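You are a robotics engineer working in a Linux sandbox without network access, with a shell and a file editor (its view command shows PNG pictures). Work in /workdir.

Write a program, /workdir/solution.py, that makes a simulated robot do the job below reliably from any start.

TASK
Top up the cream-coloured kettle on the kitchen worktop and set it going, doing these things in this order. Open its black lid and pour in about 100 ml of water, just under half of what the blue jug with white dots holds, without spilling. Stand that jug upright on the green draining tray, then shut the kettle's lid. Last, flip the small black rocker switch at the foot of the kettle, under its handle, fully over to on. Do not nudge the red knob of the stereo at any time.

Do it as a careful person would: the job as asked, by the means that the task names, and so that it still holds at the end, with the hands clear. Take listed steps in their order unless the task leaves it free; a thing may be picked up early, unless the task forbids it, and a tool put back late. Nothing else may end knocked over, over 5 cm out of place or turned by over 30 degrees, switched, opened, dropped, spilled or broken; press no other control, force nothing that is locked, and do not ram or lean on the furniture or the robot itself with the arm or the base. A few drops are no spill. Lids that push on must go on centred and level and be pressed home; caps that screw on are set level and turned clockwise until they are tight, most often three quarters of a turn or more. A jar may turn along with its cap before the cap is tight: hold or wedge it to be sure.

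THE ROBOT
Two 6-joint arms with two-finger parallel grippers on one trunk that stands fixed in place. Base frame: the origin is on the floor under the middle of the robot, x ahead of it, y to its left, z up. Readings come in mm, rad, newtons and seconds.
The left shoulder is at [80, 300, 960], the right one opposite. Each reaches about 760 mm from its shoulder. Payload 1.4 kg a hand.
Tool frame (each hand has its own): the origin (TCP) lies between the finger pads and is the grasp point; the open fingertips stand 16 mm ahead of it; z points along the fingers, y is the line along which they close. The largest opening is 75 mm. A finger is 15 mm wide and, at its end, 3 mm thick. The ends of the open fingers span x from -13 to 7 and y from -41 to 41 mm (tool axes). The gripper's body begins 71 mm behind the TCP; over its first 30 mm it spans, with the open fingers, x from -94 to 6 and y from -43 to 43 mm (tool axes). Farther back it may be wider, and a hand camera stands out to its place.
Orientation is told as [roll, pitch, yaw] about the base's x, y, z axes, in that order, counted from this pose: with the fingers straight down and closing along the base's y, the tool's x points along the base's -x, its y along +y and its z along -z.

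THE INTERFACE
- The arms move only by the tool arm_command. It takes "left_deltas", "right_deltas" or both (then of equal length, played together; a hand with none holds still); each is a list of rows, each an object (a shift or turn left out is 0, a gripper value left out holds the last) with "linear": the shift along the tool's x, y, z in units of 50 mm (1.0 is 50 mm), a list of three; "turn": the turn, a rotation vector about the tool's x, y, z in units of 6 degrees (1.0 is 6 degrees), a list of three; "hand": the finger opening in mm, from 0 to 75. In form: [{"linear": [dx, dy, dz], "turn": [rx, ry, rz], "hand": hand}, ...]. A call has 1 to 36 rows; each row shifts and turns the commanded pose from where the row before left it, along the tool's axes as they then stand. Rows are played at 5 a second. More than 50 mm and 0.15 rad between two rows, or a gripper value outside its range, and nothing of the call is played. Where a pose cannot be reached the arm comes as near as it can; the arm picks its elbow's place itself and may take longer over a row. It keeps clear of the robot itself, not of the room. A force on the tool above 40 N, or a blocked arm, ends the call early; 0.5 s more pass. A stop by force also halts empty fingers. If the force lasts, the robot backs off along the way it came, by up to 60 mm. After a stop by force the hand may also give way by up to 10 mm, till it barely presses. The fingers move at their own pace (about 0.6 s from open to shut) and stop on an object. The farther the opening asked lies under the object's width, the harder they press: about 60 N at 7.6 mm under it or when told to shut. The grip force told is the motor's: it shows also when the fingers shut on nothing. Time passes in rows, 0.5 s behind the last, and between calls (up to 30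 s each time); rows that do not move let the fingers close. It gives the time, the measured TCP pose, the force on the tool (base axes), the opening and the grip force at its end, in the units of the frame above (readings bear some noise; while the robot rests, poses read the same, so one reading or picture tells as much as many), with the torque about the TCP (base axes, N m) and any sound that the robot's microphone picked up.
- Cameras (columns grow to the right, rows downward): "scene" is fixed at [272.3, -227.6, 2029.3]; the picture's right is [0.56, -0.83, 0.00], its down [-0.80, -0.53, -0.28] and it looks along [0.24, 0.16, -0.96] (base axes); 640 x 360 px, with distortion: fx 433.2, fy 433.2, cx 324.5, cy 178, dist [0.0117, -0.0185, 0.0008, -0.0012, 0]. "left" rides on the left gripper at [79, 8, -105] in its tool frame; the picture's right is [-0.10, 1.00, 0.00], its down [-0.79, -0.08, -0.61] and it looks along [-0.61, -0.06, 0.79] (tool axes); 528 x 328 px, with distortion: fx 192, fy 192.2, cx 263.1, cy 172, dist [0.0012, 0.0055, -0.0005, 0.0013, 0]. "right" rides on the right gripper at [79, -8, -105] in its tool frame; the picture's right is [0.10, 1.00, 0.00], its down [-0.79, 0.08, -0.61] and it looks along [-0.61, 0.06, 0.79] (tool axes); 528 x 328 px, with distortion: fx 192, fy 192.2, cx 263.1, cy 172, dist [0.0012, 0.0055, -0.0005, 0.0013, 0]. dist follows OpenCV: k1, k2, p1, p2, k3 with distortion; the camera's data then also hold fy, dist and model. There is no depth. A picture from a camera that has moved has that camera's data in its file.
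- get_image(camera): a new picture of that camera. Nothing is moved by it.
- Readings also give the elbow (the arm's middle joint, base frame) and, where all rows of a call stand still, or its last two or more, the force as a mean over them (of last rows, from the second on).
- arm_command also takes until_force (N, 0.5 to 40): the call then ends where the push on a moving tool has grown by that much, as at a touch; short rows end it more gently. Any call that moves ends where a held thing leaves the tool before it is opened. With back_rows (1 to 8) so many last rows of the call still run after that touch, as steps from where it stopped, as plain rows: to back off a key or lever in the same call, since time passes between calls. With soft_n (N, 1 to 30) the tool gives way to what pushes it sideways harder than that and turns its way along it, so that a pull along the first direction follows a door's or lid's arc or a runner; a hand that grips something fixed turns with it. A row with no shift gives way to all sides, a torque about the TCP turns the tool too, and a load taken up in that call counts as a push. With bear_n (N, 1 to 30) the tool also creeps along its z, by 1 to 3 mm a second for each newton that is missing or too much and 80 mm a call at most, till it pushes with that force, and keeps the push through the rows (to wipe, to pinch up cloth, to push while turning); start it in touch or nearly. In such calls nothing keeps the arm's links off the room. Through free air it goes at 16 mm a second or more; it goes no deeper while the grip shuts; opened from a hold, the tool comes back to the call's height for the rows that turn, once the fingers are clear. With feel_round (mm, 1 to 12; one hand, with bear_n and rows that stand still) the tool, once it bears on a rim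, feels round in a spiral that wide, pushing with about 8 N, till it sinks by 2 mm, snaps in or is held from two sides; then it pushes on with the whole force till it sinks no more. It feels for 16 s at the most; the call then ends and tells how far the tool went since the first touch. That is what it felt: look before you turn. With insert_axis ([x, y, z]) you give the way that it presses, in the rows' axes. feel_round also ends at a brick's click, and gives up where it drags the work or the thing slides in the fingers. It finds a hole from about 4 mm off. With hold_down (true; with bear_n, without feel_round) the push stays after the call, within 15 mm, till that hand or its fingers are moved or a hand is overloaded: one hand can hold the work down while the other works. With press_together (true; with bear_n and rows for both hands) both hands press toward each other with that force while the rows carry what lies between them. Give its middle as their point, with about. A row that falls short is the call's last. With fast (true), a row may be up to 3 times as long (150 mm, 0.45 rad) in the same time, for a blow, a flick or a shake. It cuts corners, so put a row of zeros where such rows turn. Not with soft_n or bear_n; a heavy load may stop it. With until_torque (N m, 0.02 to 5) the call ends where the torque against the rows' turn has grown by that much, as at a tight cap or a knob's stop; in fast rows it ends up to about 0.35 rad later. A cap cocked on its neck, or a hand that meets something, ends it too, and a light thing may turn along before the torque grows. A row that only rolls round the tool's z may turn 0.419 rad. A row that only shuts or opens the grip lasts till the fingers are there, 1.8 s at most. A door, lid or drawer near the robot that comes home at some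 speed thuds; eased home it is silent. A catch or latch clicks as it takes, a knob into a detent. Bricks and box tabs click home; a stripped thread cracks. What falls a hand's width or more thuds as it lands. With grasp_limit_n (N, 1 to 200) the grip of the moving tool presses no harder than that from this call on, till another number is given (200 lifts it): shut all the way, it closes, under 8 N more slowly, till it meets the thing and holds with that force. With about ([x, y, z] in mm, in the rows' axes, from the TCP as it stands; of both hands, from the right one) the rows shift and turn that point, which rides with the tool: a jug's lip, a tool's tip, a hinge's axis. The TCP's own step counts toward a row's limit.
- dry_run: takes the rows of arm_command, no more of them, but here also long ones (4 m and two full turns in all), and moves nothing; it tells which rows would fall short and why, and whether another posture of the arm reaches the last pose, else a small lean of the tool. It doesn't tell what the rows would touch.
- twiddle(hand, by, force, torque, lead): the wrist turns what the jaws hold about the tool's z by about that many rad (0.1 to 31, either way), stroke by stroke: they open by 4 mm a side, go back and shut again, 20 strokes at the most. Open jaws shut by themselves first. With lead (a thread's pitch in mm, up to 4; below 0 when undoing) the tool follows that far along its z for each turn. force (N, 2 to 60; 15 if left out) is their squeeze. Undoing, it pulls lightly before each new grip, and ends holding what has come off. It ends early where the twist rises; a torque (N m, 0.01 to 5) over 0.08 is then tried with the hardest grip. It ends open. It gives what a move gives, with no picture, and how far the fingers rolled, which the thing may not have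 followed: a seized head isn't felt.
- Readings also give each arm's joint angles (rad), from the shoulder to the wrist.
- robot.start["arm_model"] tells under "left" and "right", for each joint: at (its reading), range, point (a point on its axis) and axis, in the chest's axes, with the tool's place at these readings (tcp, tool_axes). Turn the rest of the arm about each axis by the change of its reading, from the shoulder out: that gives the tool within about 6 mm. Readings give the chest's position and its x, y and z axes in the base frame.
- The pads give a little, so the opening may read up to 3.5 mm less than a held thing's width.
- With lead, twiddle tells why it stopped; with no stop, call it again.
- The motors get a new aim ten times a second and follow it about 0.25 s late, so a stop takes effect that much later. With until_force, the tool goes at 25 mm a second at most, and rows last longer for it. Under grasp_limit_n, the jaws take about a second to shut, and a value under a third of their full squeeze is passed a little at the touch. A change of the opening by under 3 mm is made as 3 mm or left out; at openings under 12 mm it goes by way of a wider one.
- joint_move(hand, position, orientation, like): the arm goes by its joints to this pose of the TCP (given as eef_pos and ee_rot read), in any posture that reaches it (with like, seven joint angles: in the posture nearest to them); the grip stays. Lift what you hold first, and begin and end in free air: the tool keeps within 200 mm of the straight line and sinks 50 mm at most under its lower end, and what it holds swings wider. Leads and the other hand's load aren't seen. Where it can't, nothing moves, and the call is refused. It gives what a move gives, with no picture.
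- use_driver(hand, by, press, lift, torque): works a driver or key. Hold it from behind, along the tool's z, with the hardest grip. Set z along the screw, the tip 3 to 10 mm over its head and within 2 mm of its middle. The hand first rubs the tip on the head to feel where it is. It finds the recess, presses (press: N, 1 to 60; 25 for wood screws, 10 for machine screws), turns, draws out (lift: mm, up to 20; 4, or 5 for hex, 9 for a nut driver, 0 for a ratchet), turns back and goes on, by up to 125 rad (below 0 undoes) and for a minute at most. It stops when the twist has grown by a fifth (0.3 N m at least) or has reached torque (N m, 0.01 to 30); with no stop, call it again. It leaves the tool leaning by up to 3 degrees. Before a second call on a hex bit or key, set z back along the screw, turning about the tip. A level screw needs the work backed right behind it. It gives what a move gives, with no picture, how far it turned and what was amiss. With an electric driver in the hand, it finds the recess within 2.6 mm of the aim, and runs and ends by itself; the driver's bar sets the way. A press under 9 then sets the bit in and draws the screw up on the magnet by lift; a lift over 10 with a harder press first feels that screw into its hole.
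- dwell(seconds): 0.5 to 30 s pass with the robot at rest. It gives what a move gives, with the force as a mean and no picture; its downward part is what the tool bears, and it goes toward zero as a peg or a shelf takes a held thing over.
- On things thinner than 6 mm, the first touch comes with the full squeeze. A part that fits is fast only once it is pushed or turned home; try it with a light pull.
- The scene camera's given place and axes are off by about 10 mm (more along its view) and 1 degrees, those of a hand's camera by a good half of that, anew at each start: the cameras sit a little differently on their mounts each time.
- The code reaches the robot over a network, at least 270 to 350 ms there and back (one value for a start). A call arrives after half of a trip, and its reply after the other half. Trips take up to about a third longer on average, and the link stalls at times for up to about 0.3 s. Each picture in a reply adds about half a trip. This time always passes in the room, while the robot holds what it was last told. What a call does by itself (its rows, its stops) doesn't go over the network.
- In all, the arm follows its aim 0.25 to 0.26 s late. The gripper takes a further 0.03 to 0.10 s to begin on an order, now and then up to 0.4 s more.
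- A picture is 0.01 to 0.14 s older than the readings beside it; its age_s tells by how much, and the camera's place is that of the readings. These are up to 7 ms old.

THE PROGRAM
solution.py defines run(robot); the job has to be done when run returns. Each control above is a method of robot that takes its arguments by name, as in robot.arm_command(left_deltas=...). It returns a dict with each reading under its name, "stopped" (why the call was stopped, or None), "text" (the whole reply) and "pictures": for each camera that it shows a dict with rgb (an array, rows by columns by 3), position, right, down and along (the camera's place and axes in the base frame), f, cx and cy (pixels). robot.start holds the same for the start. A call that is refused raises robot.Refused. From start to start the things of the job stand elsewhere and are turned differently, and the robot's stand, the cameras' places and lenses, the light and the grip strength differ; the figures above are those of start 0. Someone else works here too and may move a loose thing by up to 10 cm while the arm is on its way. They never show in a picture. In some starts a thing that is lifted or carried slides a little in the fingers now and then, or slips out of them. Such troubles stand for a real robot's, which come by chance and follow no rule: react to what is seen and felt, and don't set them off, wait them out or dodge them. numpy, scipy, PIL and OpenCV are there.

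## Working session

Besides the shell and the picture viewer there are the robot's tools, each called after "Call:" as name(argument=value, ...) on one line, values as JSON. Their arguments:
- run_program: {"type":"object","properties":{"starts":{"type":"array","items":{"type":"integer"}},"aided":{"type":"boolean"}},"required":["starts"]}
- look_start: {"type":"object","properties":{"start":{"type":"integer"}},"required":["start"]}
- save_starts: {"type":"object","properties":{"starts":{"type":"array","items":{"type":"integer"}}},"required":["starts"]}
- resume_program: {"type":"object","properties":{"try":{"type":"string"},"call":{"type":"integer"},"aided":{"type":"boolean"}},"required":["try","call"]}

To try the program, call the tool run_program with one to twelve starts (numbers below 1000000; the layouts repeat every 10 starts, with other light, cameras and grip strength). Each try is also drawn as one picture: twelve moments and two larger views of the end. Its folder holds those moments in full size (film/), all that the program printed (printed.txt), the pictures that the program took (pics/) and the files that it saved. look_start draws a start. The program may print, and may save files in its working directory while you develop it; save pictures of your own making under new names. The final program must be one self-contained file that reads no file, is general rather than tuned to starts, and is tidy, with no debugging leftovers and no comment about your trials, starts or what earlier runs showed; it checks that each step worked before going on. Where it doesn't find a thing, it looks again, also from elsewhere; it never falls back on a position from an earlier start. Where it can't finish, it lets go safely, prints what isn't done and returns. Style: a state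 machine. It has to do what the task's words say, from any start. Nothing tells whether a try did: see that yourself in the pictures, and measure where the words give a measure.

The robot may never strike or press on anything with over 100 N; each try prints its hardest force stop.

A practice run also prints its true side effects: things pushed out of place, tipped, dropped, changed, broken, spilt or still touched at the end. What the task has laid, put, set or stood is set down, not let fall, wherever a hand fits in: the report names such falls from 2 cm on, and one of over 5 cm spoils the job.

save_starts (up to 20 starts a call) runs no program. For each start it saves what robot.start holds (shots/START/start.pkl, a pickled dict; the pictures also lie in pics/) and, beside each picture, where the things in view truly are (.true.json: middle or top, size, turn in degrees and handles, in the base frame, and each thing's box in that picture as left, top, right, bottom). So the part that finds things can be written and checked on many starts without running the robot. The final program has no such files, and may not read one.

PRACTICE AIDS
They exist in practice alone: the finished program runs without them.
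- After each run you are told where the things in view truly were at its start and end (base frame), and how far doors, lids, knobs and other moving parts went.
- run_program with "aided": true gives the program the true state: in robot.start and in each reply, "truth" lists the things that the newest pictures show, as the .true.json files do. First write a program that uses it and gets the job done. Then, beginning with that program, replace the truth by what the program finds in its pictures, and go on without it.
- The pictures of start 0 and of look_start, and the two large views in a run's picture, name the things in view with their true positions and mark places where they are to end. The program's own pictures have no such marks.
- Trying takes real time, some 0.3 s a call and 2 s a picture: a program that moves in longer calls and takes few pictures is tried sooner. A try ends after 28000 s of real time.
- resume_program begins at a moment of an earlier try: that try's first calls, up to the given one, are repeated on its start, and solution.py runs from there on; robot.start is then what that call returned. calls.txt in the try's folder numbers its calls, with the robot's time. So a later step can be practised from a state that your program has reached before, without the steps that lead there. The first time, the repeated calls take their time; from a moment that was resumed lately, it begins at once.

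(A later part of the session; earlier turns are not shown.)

Call:
run_program(starts=[0,1,2,3,4,5,6,7,8,9,10,11], aided=true)

```text
start 0: the program ran to its end; ended at 334 s after 186 calls; force stops 0; side effects: spilled 161 ml or g; bean jug is still touched; something was spilt; picture: runs/021_start0/film.png
truly, at the start (base frame, mm): kettle lid middle [611.0, 117.0, 1045.0], turned to -0.0 degrees (shut 0.0, open 82.0); coffee bean jug middle [676.0, -60.0, 875.0], turned 180.0 degrees; kettle middle [610.0, 89.0, 944.0], turned -90.0 degrees; draining tray middle [685.0, -338.0, 842.0], turned -58.0 degrees; kettle switch middle [513.0, 65.0, 868.0], turned to -0.0 degrees (shut 0.0, open 14.0); stereo power knob middle [727.0, 255.0, 1020.0], turned to 0.0 degrees (shut 0.0, open 70.0); honey jar middle [560.0, 380.0, 883.0], turned -120.0 degrees; honey jar lid middle [560.0, 380.0, 936.0], turned -120.0 degrees; far kitchen drawer middle [657.0, -360.0, 725.0], slid to 0.0 (shut 0.0, open 343.0); low crate middle [585.0, 470.0, 915.0], turned -90.0 degrees; kettle base middle [610.0, 120.0, 841.0], turned -90.0 degrees; cream tub middle [610.0, 540.0, 897.0], turned -140.0 degrees; cream tub cap middle [610.0, 540.0, 957.0], turned -140.0 degrees; near kitchen drawer middle [657.0, 480.0, 725.0], slid to 0.0 (shut 0.0, open 343.0); near cassette flap middle [731.0, 225.0, 911.0], turned to -0.0 degrees (shut 0.0, open 38.0)
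truly, at the end (base frame, mm): kettle lid middle [611.0, 67.0, 1102.0], turned to 82.0 degrees (shut 0.0, open 82.0); coffee bean jug middle [484.0, 14.0, 950.0], turned 179.0 degrees; kettle middle [610.0, 89.0, 944.0], turned -90.0 degrees; draining tray middle [685.0, -338.0, 842.0], turned -58.0 degrees; kettle switch middle [514.0, 64.0, 868.0], turned to 0.0 degrees (shut 0.0, open 14.0); stereo power knob middle [727.0, 255.0, 1020.0], turned to 0.0 degrees (shut 0.0, open 70.0); kettle base middle [610.0, 120.0, 841.0], turned -90.0 degrees; stereo tuning knob middle [727.0, 65.0, 1020.0], turned to 0.0 degrees (shut 0.0, open 270.0); far cassette flap middle [731.0, 95.0, 911.0], turned to -0.0 degrees (shut 0.0, open 38.0); stereo volume knob middle [727.0, 160.0, 1020.0], turned to 0.0 degrees (shut 0.0, open 240.0); middle kitchen drawer middle [657.0, 60.0, 725.0], slid to 0.0 (shut 0.0, open 343.0); near cassette flap middle [731.0, 225.0, 911.0], turned to -0.0 degrees (shut 0.0, open 38.0); honey jar lid middle [560.0, 380.0, 936.0], turned -120.0 degrees; honey jar middle [560.0, 380.0, 883.0], turned -120.0 degrees; stereo middle [869.0, 160.0, 998.0], turned -90.0 degrees
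truly, parts that move: kettle lid turns from 0 (shut) to 82 (open) degrees: -0 at the start, -0 to 82 on the way, 82 at the end; kettle switch turns from 0 (shut) to 14 (open) degrees: -0 at the start, -0 to -0 on the way, 0 at the end; stereo power knob turns from 0 (shut) to 70 (open) degrees: 0 at the start, 0 to 0 on the way, 0 at the end; far kitchen drawer slides from 0 (shut) to 343 (open) mm: 0 at the start, 0 to 0 on the way, 0 at the end; near kitchen drawer slides from 0 (shut) to 343 (open) mm: 0 at the start, 0 to 0 on the way, 0 at the end; near cassette flap turns from 0 (shut) to 38 (open) degrees: -0 at the start, -0 to -0 on the way, -0 at the end; stereo volume knob turns from 0 (shut) to 240 (open) degrees: 0 at the start, 0 to 0 on the way, 0 at the end; stereo tuning knob turns from 0 (shut) to 270 (open) degrees: 0 at the start, 0 to 0 on the way, 0 at the end
In pour: the left hand does not get where it should.
While clearing out: the left hand does not get where it should.
While clearing out: the left hand does not get where it should.
While clearing out: the left hand does not get where it should.
In find_kettle: the kettle is not seen.
While clearing out: the left hand does not get where it should.
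While clearing out: the left hand does not get where it should.
While clearing out: the left hand does not get where it should.
In find_kettle: the kettle is not seen.
While clearing out: the left hand does not get where it should.
While clearing out: the left hand does not get where it should.
While clearing out: the left hand does not get where it should.
In find_kettle: the kettle is not seen.
While clearing out: the left hand does not get where it should.
While clearing out: the left hand does not get where it should.
While clearing out: the left hand does not get where it should.
In find_kettle: the kettle is not seen.
While clearing out: the left hand does not get where it should.
While clearing out: the left hand does not get where it should.
While clearing out: the left hand does not get where it should.
In find_kettle: the kettle is not seen.
While clearing out: the left hand does not get where it should.
While clearing out: the left hand does not get where it should.
While clearing out: the left hand does not get where it should.
In find_kettle: the kettle is not seen.
While clearing out: the left hand does not get where it should.
While clearing out: the left hand does not get where it should.
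While clearing out: the left hand does not get where it should.
In find_kettle: the kettle is not seen.
While clearing out: the left hand does not get where it should.
While clearing out: the left hand does not get where it should.
While clearing out: the left hand does not get where it should.
Not done: pour in the water; stand the jug on the tray; shut the lid; switch the kettle on.

start 1: the program ran to its end; ended at 311 s after 162 calls; force stops 0; side effects: none; picture: runs/021_start1/film.png
truly, at the start (base frame, mm): kettle lid middle [611.0, 217.0, 1045.0], turned to -0.0 degrees (shut 0.0, open 82.0); coffee bean jug middle [676.0, 40.0, 875.0], turned 180.0 degrees; kettle middle [610.0, 189.0, 944.0], turned -90.0 degrees; draining tray middle [705.0, -217.0, 842.0], turned 106.0 degrees; kettle switch middle [513.0, 165.0, 868.0], turned to -0.0 degrees (shut 0.0, open 14.0); stereo power knob middle [727.0, 355.0, 1020.0], turned to 0.0 degrees (shut 0.0, open 70.0); kettle base middle [610.0, 220.0, 841.0], turned -90.0 degrees; honey jar middle [560.0, 480.0, 883.0], turned -120.0 degrees; honey jar lid middle [560.0, 480.0, 936.0], turned -120.0 degrees; far kitchen drawer middle [657.0, -260.0, 725.0], slid to 0.0 (shut 0.0, open 343.0); low crate middle [585.0, 570.0, 915.0], turned -90.0 degrees; middle kitchen drawer middle [657.0, 160.0, 725.0], slid to 0.0 (shut 0.0, open 343.0); near cassette flap middle [731.0, 325.0, 911.0], turned to -0.0 degrees (shut 0.0, open 38.0); far cassette flap middle [731.0, 195.0, 911.0], turned to -0.0 degrees (shut 0.0, open 38.0); stereo volume knob middle [727.0, 260.0, 1020.0], turned to 0.0 degrees (shut 0.0, open 240.0); stereo tuning knob middle [727.0, 165.0, 1020.0], turned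 to 0.0 degrees (shut 0.0, open 270.0)
truly, at the end (base frame, mm): kettle lid middle [609.0, 166.0, 1102.0], turned to 82.0 degrees (shut 0.0, open 82.0); coffee bean jug middle [696.0, 61.0, 875.0], turned -126.0 degrees; kettle middle [609.0, 188.0, 944.0], turned -91.0 degrees; draining tray middle [705.0, -217.0, 842.0], turned 106.0 degrees; kettle switch middle [512.0, 165.0, 868.0], turned to 0.0 degrees (shut 0.0, open 14.0); stereo power knob middle [727.0, 355.0, 1020.0], turned to 0.0 degrees (shut 0.0, open 70.0); honey jar lid middle [560.0, 480.0, 936.0], turned -120.0 degrees; honey jar middle [560.0, 480.0, 883.0], turned -120.0 degrees; kettle base middle [610.0, 220.0, 841.0], turned -90.0 degrees; low crate middle [585.0, 570.0, 915.0], turned -90.0 degrees; stereo volume knob middle [727.0, 260.0, 1020.0], turned to 0.0 degrees (shut 0.0, open 240.0); cream tub cap middle [610.0, 640.0, 957.0], turned -140.0 degrees; near cassette flap middle [731.0, 325.0, 911.0], turned to -0.0 degrees (shut 0.0, open 38.0); stereo tuning knob middle [727.0, 165.0, 1020.0], turned to 0.0 degrees (shut 0.0, open 270.0)
truly, parts that move: kettle lid turns from 0 (shut) to 82 (open) degrees: -0 at the start, -0 to 82 on the way, 82 at the end; kettle switch turns from 0 (shut) to 14 (open) degrees: -0 at the start, -0 to -0 on the way, 0 at the end; stereo power knob turns from 0 (shut) to 70 (open) degrees: 0 at the start, 0 to 0 on the way, 0 at the end; far kitchen drawer slides from 0 (shut) to 343 (open) mm: 0 at the start, 0 to 0 on the way, 0 at the end; middle kitchen drawer slides from 0 (shut) to 343 (open) mm: 0 at the start, 0 to 0 on the way, 0 at the end; near cassette flap turns from 0 (shut) to 38 (open) degrees: -0 at the start, -0 to -0 on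 the way, -0 at the end; far cassette flap turns from 0 (shut) to 38 (open) degrees: -0 at the start, -0 to -0 on the way, -0 at the end; stereo volume knob turns from 0 (shut) to 240 (open) degrees: 0 at the start, 0 to 0 on the way, 0 at the end
In fetch_jug: the jug's handle is not between the fingers.
In free_handle: the jug is not where it was.
In free_handle: the jug is not where it was.
In free_handle: the jug is not where it was.
In free_handle: the jug is not where it was.
In free_handle: the jug is not where it was.
In free_handle: the jug is not where it was.
In free_handle: the jug is not where it was.
Not done: pour in the water; stand the jug on the tray; shut the lid; switch the kettle on.

start 2: the program ran to its end; ended at 383 s after 210 calls; force stops 0; side effects: bean jug tipped; spilled 166 ml or g; bean jug was dropped, not set down; something was spilt; picture: runs/021_start2/film.png
truly, at the start (base frame, mm): kettle lid middle [611.0, 217.0, 1045.0], turned to -0.0 degrees (shut 0.0, open 82.0); coffee bean jug middle [676.0, 40.0, 875.0], turned 180.0 degrees; kettle middle [610.0, 189.0, 944.0], turned -90.0 degrees; draining tray middle [622.0, -278.0, 842.0], turned -22.0 degrees; kettle switch middle [513.0, 165.0, 868.0], turned to -0.0 degrees (shut 0.0, open 14.0); stereo power knob middle [727.0, 355.0, 1020.0], turned to 0.0 degrees (shut 0.0, open 70.0); kettle base middle [610.0, 220.0, 841.0], turned -90.0 degrees; honey jar middle [560.0, 480.0, 883.0], turned -120.0 degrees; honey jar lid middle [560.0, 480.0, 936.0], turned -120.0 degrees; far kitchen drawer middle [657.0, -260.0, 725.0], slid to 0.0 (shut 0.0, open 343.0); low crate middle [585.0, 570.0, 915.0], turned -90.0 degrees; middle kitchen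 drawer middle [657.0, 160.0, 725.0], slid to 0.0 (shut 0.0, open 343.0); near cassette flap middle [731.0, 325.0, 911.0], turned to -0.0 degrees (shut 0.0, open 38.0); far cassette flap middle [731.0, 195.0, 911.0], turned to -0.0 degrees (shut 0.0, open 38.0); stereo volume knob middle [727.0, 260.0, 1020.0], turned to 0.0 degrees (shut 0.0, open 240.0); stereo tuning knob middle [727.0, 165.0, 1020.0], turned to 0.0 degrees (shut 0.0, open 270.0)
truly, at the end (base frame, mm): kettle lid middle [610.0, 167.0, 1102.0], turned to 82.0 degrees (shut 0.0, open 82.0); coffee bean jug middle [-102.0, 290.0, 26.0], turned 133.0 degrees; kettle middle [610.0, 189.0, 944.0], turned -90.0 degrees; draining tray middle [622.0, -278.0, 842.0], turned -22.0 degrees; kettle switch middle [513.0, 165.0, 868.0], turned to 0.0 degrees (shut 0.0, open 14.0); stereo power knob middle [727.0, 355.0, 1020.0], turned to 0.0 degrees (shut 0.0, open 70.0); kettle base middle [610.0, 220.0, 841.0], turned -90.0 degrees; stereo tuning knob middle [727.0, 165.0, 1020.0], turned to 0.0 degrees (shut 0.0, open 270.0); far cassette flap middle [731.0, 195.0, 911.0], turned to -0.0 degrees (shut 0.0, open 38.0); middle kitchen drawer middle [657.0, 160.0, 725.0], slid to 0.0 (shut 0.0, open 343.0); stereo volume knob middle [727.0, 260.0, 1020.0], turned to 0.0 degrees (shut 0.0, open 240.0); near cassette flap middle [731.0, 325.0, 911.0], turned to -0.0 degrees (shut 0.0, open 38.0); honey jar lid middle [560.0, 480.0, 936.0], turned -120.0 degrees; honey jar middle [560.0, 480.0, 883.0], turned -120.0 degrees; stereo middle [869.0, 260.0, 998.0], turned -90.0 degrees
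truly, parts that move: kettle lid turns from 0 (shut) to 82 (open) degrees: -0 at the start, -0 to 82 on the way, 82 at the end; kettle switch turns from 0 (shut) to 14 (open) degrees: -0 at the start, -0 to -0 on the way, 0 at the end; stereo power knob turns from 0 (shut) to 70 (open) degrees: 0 at the start, 0 to 0 on the way, 0 at the end; far kitchen drawer slides from 0 (shut) to 343 (open) mm: 0 at the start, 0 to 0 on the way, 0 at the end; middle kitchen drawer slides from 0 (shut) to 343 (open) mm: 0 at the start, 0 to 0 on the way, 0 at the end; near cassette flap turns from 0 (shut) to 38 (open) degrees: -0 at the start, -0 to -0 on the way, -0 at the end; far cassette flap turns from 0 (shut) to 38 (open) degrees: -0 at the start, -0 to -0 on the way, -0 at the end; stereo volume knob turns from 0 (shut) to 240 (open) degrees: 0 at the start, 0 to 0 on the way, 0 at the end
In approach_jug: the jug is not where it was.
In pour: the left hand does not get where it should.
While clearing out: the left hand does not get where it should.
While clearing out: the left hand does not get where it should.
While clearing out: the left hand does not get where it should.
In find_jug: the jug or the tray is not seen.
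While clearing out: the left hand does not get where it should.
While clearing out: the left hand does not get where it should.
While clearing out: the left hand does not get where it should.
In find_jug: the jug or the tray is not seen.
While clearing out: the left hand does not get where it should.
While clearing out: the left hand does not get where it should.
While clearing out: the left hand does not get where it should.
In find_jug: the jug or the tray is not seen.
While clearing out: the left hand does not get where it should.
While clearing out: the left hand does not get where it should.
While clearing out: the left hand does not get where it should.
In find_jug: the jug or the tray is not seen.
While clearing out: the left hand does not get where it should.
While clearing out: the left hand does not get where it should.
While clearing out: the left hand does not get where it should.
In find_jug: the jug or the tray is not seen.
While clearing out: the left hand does not get where it should.
While clearing out: the left hand does not get where it should.
While clearing out: the left hand does not get where it should.
In find_jug: the jug or the tray is not seen.
While clearing out: the left hand does not get where it should.
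While clearing out: the left hand does not get where it should.
While clearing out: the left hand does not get where it should.
Not done: pour in the water; stand the jug on the tray; shut the lid; switch the kettle on.

start 3: the program ran to its end; ended at 492 s after 238 calls; force stops 0; side effects: bean jug tipped; spilled 40 ml or g; bean jug was dropped, not set down; something was spilt; picture: runs/021_start3/film.png
truly, at the start (base frame, mm): kettle lid middle [611.0, 67.0, 1045.0], turned to -0.0 degrees (shut 0.0, open 82.0); coffee bean jug middle [676.0, -110.0, 875.0], turned 180.0 degrees; kettle middle [610.0, 39.0, 944.0], turned -90.0 degrees; draining tray middle [633.0, -375.0, 842.0], turned -93.0 degrees; kettle switch middle [513.0, 15.0, 868.0], turned to -0.0 degrees (shut 0.0, open 14.0); stereo power knob middle [727.0, 205.0, 1020.0], turned to 0.0 degrees (shut 0.0, open 70.0); honey jar middle [560.0, 330.0, 883.0], turned -120.0 degrees; honey jar lid middle [560.0, 330.0, 936.0], turned -120.0 degrees; low crate middle [585.0, 420.0, 915.0], turned -90.0 degrees; far kitchen drawer middle [657.0, -410.0, 725.0], slid to 0.0 (shut 0.0, open 343.0); cream tub middle [610.0, 490.0, 897.0], turned -140.0 degrees; cream tub cap middle [610.0, 490.0, 957.0], turned -140.0 degrees; kettle base middle [610.0, 70.0, 841.0], turned -90.0 degrees; near kitchen drawer middle [657.0, 430.0, 725.0], slid to 0.0 (shut 0.0, open 343.0); middle kitchen drawer middle [657.0, 10.0, 725.0], slid to 0.0 (shut 0.0, open 343.0); near cassette flap middle [731.0, 175.0, 911.0], turned to -0.0 degrees (shut 0.0, open 38.0)
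truly, at the end (base frame, mm): kettle lid middle [602.0, 18.0, 1102.0], turned to 81.8 degrees (shut 0.0, open 82.0); coffee bean jug middle [285.0, 12.0, 26.0], turned -116.0 degrees; kettle middle [603.0, 40.0, 944.0], turned -93.0 degrees; draining tray middle [633.0, -375.0, 842.0], turned -93.0 degrees; kettle switch middle [505.0, 20.0, 868.0], turned to 0.0 degrees (shut 0.0, open 14.0); stereo power knob middle [727.0, 205.0, 1020.0], turned to 0.0 degrees (shut 0.0, open 70.0); kettle base middle [610.0, 70.0, 841.0], turned -90.0 degrees; stereo tuning knob middle [727.0, 15.0, 1020.0], turned to 0.0 degrees (shut 0.0, open 270.0); stereo volume knob middle [727.0, 110.0, 1020.0], turned to 0.0 degrees (shut 0.0, open 240.0); far cassette flap middle [731.0, 45.0, 911.0], turned to -0.0 degrees (shut 0.0, open 38.0); middle kitchen drawer middle [657.0, 10.0, 725.0], slid to 0.0 (shut 0.0, open 343.0); near cassette flap middle [731.0, 175.0, 911.0], turned to -0.0 degrees (shut 0.0, open 38.0); honey jar lid middle [560.0, 330.0, 936.0], turned -120.0 degrees; honey jar middle [560.0, 330.0, 883.0], turned -120.0 degrees
truly, parts that move: kettle lid turns from 0 (shut) to 82 (open) degrees: -0 at the start, -0 to 81.9 on the way, 81.8 at the end; kettle switch turns from 0 (shut) to 14 (open) degrees: -0 at the start, -0 to -0 on the way, 0 at the end; stereo power knob turns from 0 (shut) to 70 (open) degrees: 0 at the start, 0 to 0 on the way, 0 at the end; far kitchen drawer slides from 0 (shut) to 343 (open) mm: 0 at the start, 0 to 0 on the way, 0 at the end; near kitchen drawer slides from 0 (shut) to 343 (open) mm: 0 at the start, 0 to 0 on the way, 0 at the end; middle kitchen drawer slides from 0 (shut) to 343 (open) mm: 0 at the start, 0 to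 0 on the way, 0 at the end; near cassette flap turns from 0 (shut) to 38 (open) degrees: -0 at the start, -0 to -0 on the way, -0 at the end; stereo volume knob turns from 0 (shut) to 240 (open) degrees: 0 at the start, 0 to 0 on the way, 0 at the end
In open_lid: the left hand does not get where it should.
In open_lid: the left hand does not get where it should.
In open_lid: the left hand does not get where it should.
In open_lid: the lid is not open.
In open_lid: the lid is not open.
In pour: the left hand does not get where it should.
While clearing out: the left hand does not get where it should.
While clearing out: the left hand does not get where it should.
While clearing out: the left hand does not get where it should.
In find_jug: the jug or the tray is not seen.
While clearing out: the left hand does not get where it should.
While clearing out: the left hand does not get where it should.
While clearing out: the left hand does not get where it should.
In find_jug: the jug or the tray is not seen.
While clearing out: the left hand does not get where it should.
While clearing out: the left hand does not get where it should.
While clearing out: the left hand does not get where it should.
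Not done: pour in the water; stand the jug on the tray; shut the lid; switch the kettle on.

start 4: the program ran to its end; ended at 497 s after 304 calls; force stops 0; side effects: spilled 154 ml or g; bean jug was dropped, not set down; something was spilt; picture: runs/021_start4/film.png
truly, at the start (base frame, mm): kettle lid middle [611.0, 167.0, 1045.0], turned to -0.0 degrees (shut 0.0, open 82.0); coffee bean jug middle [676.0, -10.0, 875.0], turned 180.0 degrees; kettle middle [610.0, 139.0, 944.0], turned -90.0 degrees; draining tray middle [641.0, -310.0, 842.0], turned 142.0 degrees; kettle switch middle [513.0, 115.0, 868.0], turned to -0.0 degrees (shut 0.0, open 14.0); stereo power knob middle [727.0, 305.0, 1020.0], turned to 0.0 degrees (shut 0.0, open 70.0); honey jar middle [560.0, 430.0, 883.0], turned -120.0 degrees; honey jar lid middle [560.0, 430.0, 936.0], turned -120.0 degrees; far kitchen drawer middle [657.0, -310.0, 725.0], slid to 0.0 (shut 0.0, open 343.0); kettle base middle [610.0, 170.0, 841.0], turned -90.0 degrees; low crate middle [585.0, 520.0, 915.0], turned -90.0 degrees; cream tub middle [610.0, 590.0, 897.0], turned -140.0 degrees; near cassette flap middle [731.0, 275.0, 911.0], turned to -0.0 degrees (shut 0.0, open 38.0); cream tub cap middle [610.0, 590.0, 957.0], turned -140.0 degrees; middle kitchen drawer middle [657.0, 110.0, 725.0], slid to 0.0 (shut 0.0, open 343.0); near kitchen drawer middle [657.0, 530.0, 725.0], slid to 0.0 (shut 0.0, open 343.0)
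truly, at the end (base frame, mm): kettle lid middle [611.0, 117.0, 1102.0], turned to 82.0 degrees (shut 0.0, open 82.0); kettle middle [610.0, 139.0, 944.0], turned -90.0 degrees; draining tray middle [641.0, -310.0, 842.0], turned 142.0 degrees; kettle switch middle [513.0, 114.0, 868.0], turned to 0.0 degrees (shut 0.0, open 14.0); stereo power knob middle [727.0, 305.0, 1020.0], turned to 0.0 degrees (shut 0.0, open 70.0); kettle base middle [610.0, 170.0, 841.0], turned -90.0 degrees; stereo tuning knob middle [727.0, 115.0, 1020.0], turned to 0.0 degrees (shut 0.0, open 270.0); far cassette flap middle [731.0, 145.0, 911.0], turned to -0.0 degrees (shut 0.0, open 38.0); middle kitchen drawer middle [657.0, 110.0, 725.0], slid to 0.0 (shut 0.0, open 343.0); stereo volume knob middle [727.0, 210.0, 1020.0], turned to 0.0 degrees (shut 0.0, open 240.0); near cassette flap middle [731.0, 275.0, 911.0], turned to -0.0 degrees (shut 0.0, open 38.0); far kitchen drawer middle [657.0, -310.0, 725.0], slid to 0.0 (shut 0.0, open 343.0); stereo middle [869.0, 210.0, 998.0], turned -90.0 degrees
truly, parts that move: kettle lid turns from 0 (shut) to 82 (open) degrees: -0 at the start, -0 to 82 on the way, 82 at the end; kettle switch turns from 0 (shut) to 14 (open) degrees: -0 at the start, -0 to -0 on the way, 0 at the end; stereo power knob turns from 0 (shut) to 70 (open) degrees: 0 at the start, 0 to 0 on the way, 0 at the end; far kitchen drawer slides from 0 (shut) to 343 (open) mm: 0 at the start, 0 to 0 on the way, 0 at the end; near cassette flap turns from 0 (shut) to 38 (open) degrees: -0 at the start, -0 to -0 on the way, -0 at the end; middle kitchen drawer slides from 0 (shut) to 343 (open) mm: 0 at the start, 0 to 0 on the way, 0 at the end; near kitchen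 drawer slides from 0 (shut) to 343 (open) mm: 0 at the start, 0 to 0 on the way, 0 at the end; stereo volume knob turns from 0 (shut) to 240 (open) degrees: 0 at the start, 0 to 0 on the way, 0 at the end
In fetch_jug: the jug's handle is not between the fingers.
In pour: the left hand does not get where it should.
While clearing out: the left hand does not get where it should.
While clearing out: the left hand does not get where it should.
While clearing out: the left hand does not get where it should.
In find_jug: the jug or the tray is not seen.
While clearing out: the left hand does not get where it should.
While clearing out: the left hand does not get where it should.
While clearing out: the left hand does not get where it should.
In find_jug: the jug or the tray is not seen.
While clearing out: the left hand does not get where it should.
While clearing out: the left hand does not get where it should.
While clearing out: the left hand does not get where it should.
In find_jug: the jug or the tray is not seen.
While clearing out: the left hand does not get where it should.
While clearing out: the left hand does not get where it should.
While clearing out: the left hand does not get where it should.
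In find_jug: the jug or the tray is not seen.
While clearing out: the left hand does not get where it should.
While clearing out: the left hand does not get where it should.
While clearing out: the left hand does not get where it should.
In find_jug: the jug or the tray is not seen.
While clearing out: the left hand does not get where it should.
While clearing out: the left hand does not get where it should.
While clearing out: the left hand does not get where it should.
In find_jug: the jug or the tray is not seen.
While clearing out: the left hand does not get where it should.
While clearing out: the left hand does not get where it should.
While clearing out: the left hand does not get where it should.
Not done: pour in the water; stand the jug on the tray; shut the lid; switch the kettle on.

start 5: the program ran to its end; ended at 431 s after 238 calls; force stops 0; side effects: bean jug tipped; spilled 166 ml or g; bean jug was dropped, not set down; something was spilt; picture: runs/021_start5/film.png
truly, at the start (base frame, mm): kettle lid middle [611.0, 167.0, 1045.0], turned to -0.0 degrees (shut 0.0, open 82.0); coffee bean jug middle [676.0, -10.0, 875.0], turned 180.0 degrees; kettle middle [610.0, 139.0, 944.0], turned -90.0 degrees; draining tray middle [694.0, -218.0, 842.0], turned 86.0 degrees; kettle switch middle [513.0, 115.0, 868.0], turned to -0.0 degrees (shut 0.0, open 14.0); stereo power knob middle [727.0, 305.0, 1020.0], turned to 0.0 degrees (shut 0.0, open 70.0); honey jar middle [560.0, 430.0, 883.0], turned -120.0 degrees; honey jar lid middle [560.0, 430.0, 936.0], turned -120.0 degrees; far kitchen drawer middle [657.0, -310.0, 725.0], slid to 0.0 (shut 0.0, open 343.0); kettle base middle [610.0, 170.0, 841.0], turned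 -90.0 degrees; low crate middle [585.0, 520.0, 915.0], turned -90.0 degrees; cream tub middle [610.0, 590.0, 897.0], turned -140.0 degrees; cream tub cap middle [610.0, 590.0, 957.0], turned -140.0 degrees; near cassette flap middle [731.0, 275.0, 911.0], turned to -0.0 degrees (shut 0.0, open 38.0); middle kitchen drawer middle [657.0, 110.0, 725.0], slid to 0.0 (shut 0.0, open 343.0); near kitchen drawer middle [657.0, 530.0, 725.0], slid to 0.0 (shut 0.0, open 343.0)
truly, at the end (base frame, mm): kettle lid middle [610.0, 117.0, 1102.0], turned to 82.0 degrees (shut 0.0, open 82.0); kettle middle [610.0, 139.0, 944.0], turned -90.0 degrees; draining tray middle [694.0, -218.0, 842.0], turned 86.0 degrees; kettle switch middle [513.0, 115.0, 868.0], turned to 0.0 degrees (shut 0.0, open 14.0); stereo power knob middle [727.0, 305.0, 1020.0], turned to 0.0 degrees (shut 0.0, open 70.0); kettle base middle [610.0, 170.0, 841.0], turned -90.0 degrees; stereo tuning knob middle [727.0, 115.0, 1020.0], turned to 0.0 degrees (shut 0.0, open 270.0); far cassette flap middle [731.0, 145.0, 911.0], turned to -0.0 degrees (shut 0.0, open 38.0); middle kitchen drawer middle [657.0, 110.0, 725.0], slid to 0.0 (shut 0.0, open 343.0); stereo volume knob middle [727.0, 210.0, 1020.0], turned to 0.0 degrees (shut 0.0, open 240.0); near cassette flap middle [731.0, 275.0, 911.0], turned to -0.0 degrees (shut 0.0, open 38.0); honey jar lid middle [560.0, 430.0, 936.0], turned -120.0 degrees; honey jar middle [560.0, 430.0, 883.0], turned -120.0 degrees; stereo middle [869.0, 210.0, 998.0], turned -90.0 degrees
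truly, parts that move: kettle lid turns from 0 (shut) to 82 (open) degrees: -0 at the start, -0 to 82 on the way, 82 at the end; kettle switch turns from 0 (shut) to 14 (open) degrees: -0 at the start, -0 to -0 on the way, 0 at the end; stereo power knob turns from 0 (shut) to 70 (open) degrees: 0 at the start, 0 to 0 on the way, 0 at the end; far kitchen drawer slides from 0 (shut) to 343 (open) mm: 0 at the start, 0 to 0 on the way, 0 at the end; near cassette flap turns from 0 (shut) to 38 (open) degrees: -0 at the start, -0 to -0 on the way, -0 at the end; middle kitchen drawer slides from 0 (shut) to 343 (open) mm: 0 at the start, 0 to 0 on the way, 0 at the end; near kitchen drawer slides from 0 (shut) to 343 (open) mm: 0 at the start, 0 to 0 on the way, 0 at the end; stereo volume knob turns from 0 (shut) to 240 (open) degrees: 0 at the start, 0 to 0 on the way, 0 at the end
In free_handle: the jug's handle is not between the fingers.
In free_handle: the jug's handle is not between the fingers.
In free_handle: the jug's handle is not between the fingers.
In pour: the left hand does not get where it should.
While clearing out: the left hand does not get where it should.
While clearing out: the left hand does not get where it should.
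While clearing out: the left hand does not get where it should.
In find_kettle: the kettle is not seen.
While clearing out: the left hand does not get where it should.
While clearing out: the left hand does not get where it should.
While clearing out: the left hand does not get where it should.
In find_jug: the jug or the tray is not seen.
While clearing out: the left hand does not get where it should.
While clearing out: the left hand does not get where it should.
While clearing out: the left hand does not get where it should.
In find_jug: the jug or the tray is not seen.
While clearing out: the left hand does not get where it should.
While clearing out: the left hand does not get where it should.
While clearing out: the left hand does not get where it should.
In find_jug: the jug or the tray is not seen.
While clearing out: the left hand does not get where it should.
While clearing out: the left hand does not get where it should.
While clearing out: the left hand does not get where it should.
Not done: pour in the water; stand the jug on the tray; shut the lid; switch the kettle on.

start 6: the program ran to its end; ended at 269 s after 131 calls; force stops 0; side effects: none; picture: runs/021_start6/film.png
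truly, at the start (base frame, mm): kettle lid middle [611.0, 117.0, 1045.0], turned to -0.0 degrees (shut 0.0, open 82.0); coffee bean jug middle [716.0, -99.0, 875.0], turned -150.0 degrees; kettle middle [610.0, 89.0, 944.0], turned -90.0 degrees; draining tray middle [708.0, -321.0, 842.0], turned 93.0 degrees; kettle switch middle [513.0, 65.0, 868.0], turned to -0.0 degrees (shut 0.0, open 14.0); stereo power knob middle [727.0, 255.0, 1020.0], turned to 0.0 degrees (shut 0.0, open 70.0); honey jar middle [560.0, 380.0, 883.0], turned -120.0 degrees; honey jar lid middle [560.0, 380.0, 936.0], turned -120.0 degrees; far kitchen drawer middle [657.0, -360.0, 725.0], slid to 0.0 (shut 0.0, open 343.0); low crate middle [585.0, 470.0, 915.0], turned -90.0 degrees; kettle base middle [610.0, 120.0, 841.0], turned -90.0 degrees; cream tub middle [610.0, 540.0, 897.0], turned -140.0 degrees; cream tub cap middle [610.0, 540.0, 957.0], turned -140.0 degrees; near kitchen drawer middle [657.0, 480.0, 725.0], slid to 0.0 (shut 0.0, open 343.0); near cassette flap middle [731.0, 225.0, 911.0], turned to -0.0 degrees (shut 0.0, open 38.0)
truly, at the end (base frame, mm): kettle lid middle [612.0, 67.0, 1102.0], turned to 82.0 degrees (shut 0.0, open 82.0); coffee bean jug middle [716.0, -99.0, 875.0], turned -150.0 degrees; kettle middle [611.0, 88.0, 944.0], turned -89.0 degrees; draining tray middle [708.0, -321.0, 842.0], turned 93.0 degrees; kettle switch middle [515.0, 63.0, 868.0], turned to 0.0 degrees (shut 0.0, open 14.0); stereo power knob middle [727.0, 255.0, 1020.0], turned to 0.0 degrees (shut 0.0, open 70.0); honey jar lid middle [560.0, 380.0, 936.0], turned -120.0 degrees; honey jar middle [560.0, 380.0, 883.0], turned -120.0 degrees; low crate middle [585.0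, 470.0, 915.0], turned -90.0 degrees; cream tub cap middle [610.0, 540.0, 957.0], turned -140.0 degrees; cream tub middle [610.0, 540.0, 897.0], turned -140.0 degrees; kettle base middle [610.0, 120.0, 841.0], turned -90.0 degrees; stereo volume knob middle [727.0, 160.0, 1020.0], turned to 0.0 degrees (shut 0.0, open 240.0)
truly, parts that move: kettle lid turns from 0 (shut) to 82 (open) degrees: -0 at the start, -0 to 82 on the way, 82 at the end; kettle switch turns from 0 (shut) to 14 (open) degrees: -0 at the start, -0 to -0 on the way, 0 at the end; stereo power knob turns from 0 (shut) to 70 (open) degrees: 0 at the start, 0 to 0 on the way, 0 at the end; far kitchen drawer slides from 0 (shut) to 343 (open) mm: 0 at the start, 0 to 0 on the way, 0 at the end; near kitchen drawer slides from 0 (shut) to 343 (open) mm: 0 at the start, 0 to 0 on the way, 0 at the end; near cassette flap turns from 0 (shut) to 38 (open) degrees: -0 at the start, -0 to -0 on the way, -0 at the end; stereo volume knob turns from 0 (shut) to 240 (open) degrees: 0 at the start, 0 to 0 on the way, 0 at the end; stereo tuning knob turns from 0 (shut) to 270 (open) degrees: 0 at the start, 0 to 0 on the way, 0 at the end
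In open_lid: the lid is not open.
In fetch_jug: the jug's handle is not between the fingers.
In fetch_jug: the jug's handle is not between the fingers.
In approach_jug: the jug is not where it was.
In approach_jug: the jug is not where it was.
In approach_jug: the jug is not where it was.
In approach_jug: the jug is not where it was.
In approach_jug: the jug is not where it was.
Not done: pour in the water; stand the jug on the tray; shut the lid; switch the kettle on.

start 7: the program ran to its end; ended at 331 s after 163 calls; force stops 0; side effects: none; picture: runs/021_start7/film.png
truly, at the start (base frame, mm): kettle lid middle [661.0, 117.0, 1045.0], turned to -0.0 degrees (shut 0.0, open 82.0); coffee bean jug middle [726.0, -60.0, 875.0], turned 180.0 degrees; kettle middle [660.0, 89.0, 944.0], turned -90.0 degrees; draining tray middle [694.0, -266.0, 842.0], turned -83.0 degrees; kettle switch middle [563.0, 65.0, 868.0], turned to -0.0 degrees (shut 0.0, open 14.0); stereo power knob middle [777.0, 255.0, 1020.0], turned to 0.0 degrees (shut 0.0, open 70.0); honey jar middle [610.0, 380.0, 883.0], turned -120.0 degrees; honey jar lid middle [610.0, 380.0, 936.0], turned -120.0 degrees; low crate middle [635.0, 470.0, 915.0], turned -90.0 degrees; kettle base middle [660.0, 120.0, 841.0], turned -90.0 degrees; far kitchen drawer middle [707.0, -360.0, 725.0], slid to 0.0 (shut 0.0, open 343.0); cream tub middle [660.0, 540.0, 897.0], turned -140.0 degrees; cream tub cap middle [660.0, 540.0, 957.0], turned -140.0 degrees; near cassette flap middle [781.0, 225.0, 911.0], turned to -0.0 degrees (shut 0.0, open 38.0); near kitchen drawer middle [707.0, 480.0, 725.0], slid to 0.0 (shut 0.0, open 343.0); middle kitchen drawer middle [707.0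, 60.0, 725.0], slid to 0.0 (shut 0.0, open 343.0)
truly, at the end (base frame, mm): kettle lid middle [652.0, 67.0, 1102.0], turned to 81.8 degrees (shut 0.0, open 82.0); coffee bean jug middle [731.0, -56.0, 875.0], turned -177.0 degrees; kettle middle [653.0, 89.0, 944.0], turned -95.0 degrees; draining tray middle [694.0, -266.0, 842.0], turned -83.0 degrees; kettle switch middle [555.0, 73.0, 868.0], turned to 0.0 degrees (shut 0.0, open 14.0); stereo power knob middle [777.0, 255.0, 1020.0], turned to 0.0 degrees (shut 0.0, open 70.0); honey jar lid middle [610.0, 380.0, 936.0], turned -120.0 degrees; honey jar middle [610.0, 380.0, 883.0], turned -120.0 degrees; low crate middle [635.0, 470.0, 915.0], turned -90.0 degrees; cream tub cap middle [660.0, 540.0, 957.0], turned -140.0 degrees; cream tub middle [660.0, 540.0, 897.0], turned -140.0 degrees
truly, parts that move: kettle lid turns from 0 (shut) to 82 (open) degrees: -0 at the start, -0 to 82 on the way, 81.8 at the end; kettle switch turns from 0 (shut) to 14 (open) degrees: -0 at the start, -0 to -0 on the way, 0 at the end; stereo power knob turns from 0 (shut) to 70 (open) degrees: 0 at the start, 0 to 0 on the way, 0 at the end; far kitchen drawer slides from 0 (shut) to 343 (open) mm: 0 at the start, 0 to 0 on the way, 0 at the end; near cassette flap turns from 0 (shut) to 38 (open) degrees: -0 at the start, -0 to -0 on the way, -0 at the end; near kitchen drawer slides from 0 (shut) to 343 (open) mm: 0 at the start, 0 to 0 on the way, 0 at the end; middle kitchen drawer slides from 0 (shut) to 343 (open) mm: 0 at the start, 0 to 0 on the way, 0 at the end; stereo volume knob turns from 0 (shut) to 240 (open) degrees: 0 at the start, 0 to 0 on the way, 0 at the end
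In open_lid: the left hand does not get where it should.
In open_lid: the lid is not open.
In fetch_jug: the right hand does not get where it should.
In approach_jug: the jug is not where it was.
In fetch_jug: the jug's handle is not between the fingers.
In approach_jug: the jug is not where it was.
In approach_jug: the jug is not where it was.
In approach_jug: the jug is not where it was.
Not done: pour in the water; stand the jug on the tray; shut the lid; switch the kettle on.

start 8: the program ran to its end; ended at 448 s after 238 calls; force stops 0; side effects: bean jug tipped; spilled 166 ml or g; bean jug was dropped, not set down; something was spilt; picture: runs/021_start8/film.png
truly, at the start (base frame, mm): kettle lid middle [611.0, 217.0, 1045.0], turned to -0.0 degrees (shut 0.0, open 82.0); coffee bean jug middle [676.0, 40.0, 875.0], turned 180.0 degrees; kettle middle [610.0, 189.0, 944.0], turned -90.0 degrees; draining tray middle [656.0, -185.0, 842.0], turned -97.0 degrees; kettle switch middle [513.0, 165.0, 868.0], turned to -0.0 degrees (shut 0.0, open 14.0); stereo power knob middle [727.0, 355.0, 1020.0], turned to 0.0 degrees (shut 0.0, open 70.0); kettle base middle [610.0, 220.0, 841.0], turned -90.0 degrees; honey jar middle [561.0, 481.0, 883.0], turned -120.0 degrees; honey jar lid middle [561.0, 481.0, 936.0], turned -120.0 degrees; far kitchen drawer middle [657.0, -260.0, 725.0], slid to 0.0 (shut 0.0, open 343.0); low crate middle [586.0, 571.0, 915.0], turned -90.0 degrees; near cassette flap middle [731.0, 325.0, 911.0], turned to -0.0 degrees (shut 0.0, open 38.0); middle kitchen drawer middle [657.0, 160.0, 725.0], slid to 0.0 (shut 0.0, open 343.0); far cassette flap middle [731.0, 195.0, 911.0], turned to -0.0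 degrees (shut 0.0, open 38.0); stereo volume knob middle [727.0, 260.0, 1020.0], turned to 0.0 degrees (shut 0.0, open 240.0); stereo tuning knob middle [727.0, 165.0, 1020.0], turned to 0.0 degrees (shut 0.0, open 270.0)
truly, at the end (base frame, mm): kettle lid middle [611.0, 166.0, 1102.0], turned to 82.0 degrees (shut 0.0, open 82.0); kettle middle [610.0, 188.0, 944.0], turned -89.0 degrees; draining tray middle [656.0, -185.0, 842.0], turned -97.0 degrees; kettle switch middle [514.0, 163.0, 868.0], turned to 0.0 degrees (shut 0.0, open 14.0); stereo power knob middle [727.0, 355.0, 1020.0], turned to 0.0 degrees (shut 0.0, open 70.0); honey jar lid middle [561.0, 481.0, 936.0], turned -120.0 degrees; honey jar middle [561.0, 481.0, 883.0], turned -120.0 degrees; kettle base middle [610.0, 220.0, 841.0], turned -90.0 degrees; low crate middle [586.0, 571.0, 915.0], turned -90.0 degrees; stereo volume knob middle [727.0, 260.0, 1020.0], turned to 0.0 degrees (shut 0.0, open 240.0); cream tub cap middle [611.0, 640.0, 957.0], turned -140.0 degrees; near cassette flap middle [731.0, 325.0, 911.0], turned to -0.0 degrees (shut 0.0, open 38.0); stereo tuning knob middle [727.0, 165.0, 1020.0], turned to 0.0 degrees (shut 0.0, open 270.0)
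truly, parts that move: kettle lid turns from 0 (shut) to 82 (open) degrees: -0 at the start, -0 to 82 on the way, 82 at the end; kettle switch turns from 0 (shut) to 14 (open) degrees: -0 at the start, -0 to -0 on the way, 0 at the end; stereo power knob turns from 0 (shut) to 70 (open) degrees: 0 at the start, 0 to 0 on the way, 0 at the end; far kitchen drawer slides from 0 (shut) to 343 (open) mm: 0 at the start, 0 to 0 on the way, 0 at the end; near cassette flap turns from 0 (shut) to 38 (open) degrees: -0 at the start, -0 to -0 on the way, -0 at the end; middle kitchen drawer slides from 0 (shut) to 343 (open) mm: 0 at the start, 0 to 0 on the way, 0 at the end; far cassette flap turns from 0 (shut) to 38 (open) degrees: -0 at the start, -0 to -0 on the way, -0 at the end; stereo volume knob turns from 0 (shut) to 240 (open) degrees: 0 at the start, 0 to 0 on the way, 0 at the end
In approach_jug: the jug is not where it was.
In pour: the left hand does not get where it should.
While clearing out: the left hand does not get where it should.
While clearing out: the left hand does not get where it should.
While clearing out: the left hand does not get where it should.
In find_jug: the jug or the tray is not seen.
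While clearing out: the left hand does not get where it should.
While clearing out: the left hand does not get where it should.
While clearing out: the left hand does not get where it should.
In find_jug: the jug or the tray is not seen.
In find_jug: the jug or the tray is not seen.
In find_jug: the jug or the tray is not seen.
In find_jug: the jug or the tray is not seen.
In find_jug: the jug or the tray is not seen.
Not done: pour in the water; stand the jug on the tray; shut the lid; switch the kettle on.

start 9: the program ran to its end; ended at 506 s after 245 calls; force stops 0; side effects: spilled 113 ml or g; something was spilt; picture: runs/021_start9/film.png
truly, at the start (base frame, mm): kettle lid middle [611.0, 167.0, 1045.0], turned to -0.0 degrees (shut 0.0, open 82.0); coffee bean jug middle [676.0, -10.0, 875.0], turned 180.0 degrees; kettle middle [610.0, 139.0, 944.0], turned -90.0 degrees; draining tray middle [680.0, -297.0, 842.0], turned -37.0 degrees; kettle switch middle [513.0, 115.0, 868.0], turned to -0.0 degrees (shut 0.0, open 14.0); stereo power knob middle [727.0, 305.0, 1020.0], turned to 0.0 degrees (shut 0.0, open 70.0); honey jar middle [560.0, 430.0, 883.0], turned -120.0 degrees; honey jar lid middle [560.0, 430.0, 936.0], turned -120.0 degrees; far kitchen drawer middle [657.0, -310.0, 725.0], slid to 0.0 (shut 0.0, open 343.0); kettle base middle [610.0, 170.0, 841.0], turned -90.0 degrees; low crate middle [585.0, 520.0, 915.0], turned -90.0 degrees; cream tub middle [610.0, 590.0, 897.0], turned -140.0 degrees; near cassette flap middle [731.0, 275.0, 911.0], turned to -0.0 degrees (shut 0.0, open 38.0); middle kitchen drawer middle [657.0, 110.0, 725.0], slid to 0.0 (shut 0.0, open 343.0); near kitchen drawer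 middle [657.0, 530.0, 725.0], slid to 0.0 (shut 0.0, open 343.0)
truly, at the end (base frame, mm): kettle lid middle [614.0, 168.0, 1045.0], turned to -0.0 degrees (shut 0.0, open 82.0); coffee bean jug middle [651.0, -221.0, 879.0], turned 179.0 degrees; kettle middle [612.0, 140.0, 944.0], turned -92.0 degrees; draining tray middle [680.0, -297.0, 842.0], turned -37.0 degrees; kettle switch middle [516.0, 121.0, 859.0], turned to 14.0 degrees (shut 0.0, open 14.0); stereo power knob middle [727.0, 305.0, 1020.0], turned to 0.0 degrees (shut 0.0, open 70.0); honey jar lid middle [560.0, 430.0, 936.0], turned -120.0 degrees; honey jar middle [560.0, 430.0, 883.0], turned -120.0 degrees; low crate middle [585.0, 520.0, 915.0], turned -90.0 degrees; cream tub cap middle [610.0, 590.0, 957.0], turned -140.0 degrees; kettle base middle [610.0, 170.0, 841.0], turned -90.0 degrees; cream tub middle [610.0, 590.0, 897.0], turned -140.0 degrees; stereo volume knob middle [727.0, 210.0, 1020.0], turned to 0.0 degrees (shut 0.0, open 240.0); near cassette flap middle [731.0, 275.0, 911.0], turned to -0.0 degrees (shut 0.0, open 38.0)
truly, parts that move: kettle lid turns from 0 (shut) to 82 (open) degrees: -0 at the start, -0 to 82 on the way, -0 at the end; kettle switch turns from 0 (shut) to 14 (open) degrees: -0 at the start, -0 to 14 on the way, 14 at the end; stereo power knob turns from 0 (shut) to 70 (open) degrees: 0 at the start, 0 to 0 on the way, 0 at the end; far kitchen drawer slides from 0 (shut) to 343 (open) mm: 0 at the start, 0 to 0 on the way, 0 at the end; near cassette flap turns from 0 (shut) to 38 (open) degrees: -0 at the start, -0 to -0 on the way, -0 at the end; middle kitchen drawer slides from 0 (shut) to 343 (open) mm: 0 at the start, 0 to 0 on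 the way, 0 at the end; near kitchen drawer slides from 0 (shut) to 343 (open) mm: 0 at the start, 0 to 0 on the way, 0 at the end; stereo volume knob turns from 0 (shut) to 240 (open) degrees: 0 at the start, 0 to 0 on the way, 0 at the end
In fetch_jug: the jug's handle is not between the fingers.
Done.

start 10: the program ran to its end; ended at 331 s after 189 calls; force stops 0; side effects: spilled 166 ml or g; bean jug is still touched; something was spilt; picture: runs/021_start10/film.png
truly, at the start (base frame, mm): kettle lid middle [611.0, 117.0, 1045.0], turned to -0.0 degrees (shut 0.0, open 82.0); coffee bean jug middle [676.0, -60.0, 875.0], turned 180.0 degrees; kettle middle [610.0, 89.0, 944.0], turned -90.0 degrees; draining tray middle [685.0, -338.0, 842.0], turned -58.0 degrees; kettle switch middle [513.0, 65.0, 868.0], turned to -0.0 degrees (shut 0.0, open 14.0); stereo power knob middle [727.0, 255.0, 1020.0], turned to 0.0 degrees (shut 0.0, open 70.0); honey jar middle [560.0, 380.0, 883.0], turned -120.0 degrees; honey jar lid middle [560.0, 380.0, 936.0], turned -120.0 degrees; far kitchen drawer middle [657.0, -360.0, 725.0], slid to 0.0 (shut 0.0, open 343.0); low crate middle [585.0, 470.0, 915.0], turned -90.0 degrees; kettle base middle [610.0, 120.0, 841.0], turned -90.0 degrees; cream tub middle [610.0, 540.0, 897.0], turned -140.0 degrees; cream tub cap middle [610.0, 540.0, 957.0], turned -140.0 degrees; near kitchen drawer middle [657.0, 480.0, 725.0], slid to 0.0 (shut 0.0, open 343.0); near cassette flap middle [731.0, 225.0, 911.0], turned to -0.0 degrees (shut 0.0, open 38.0)
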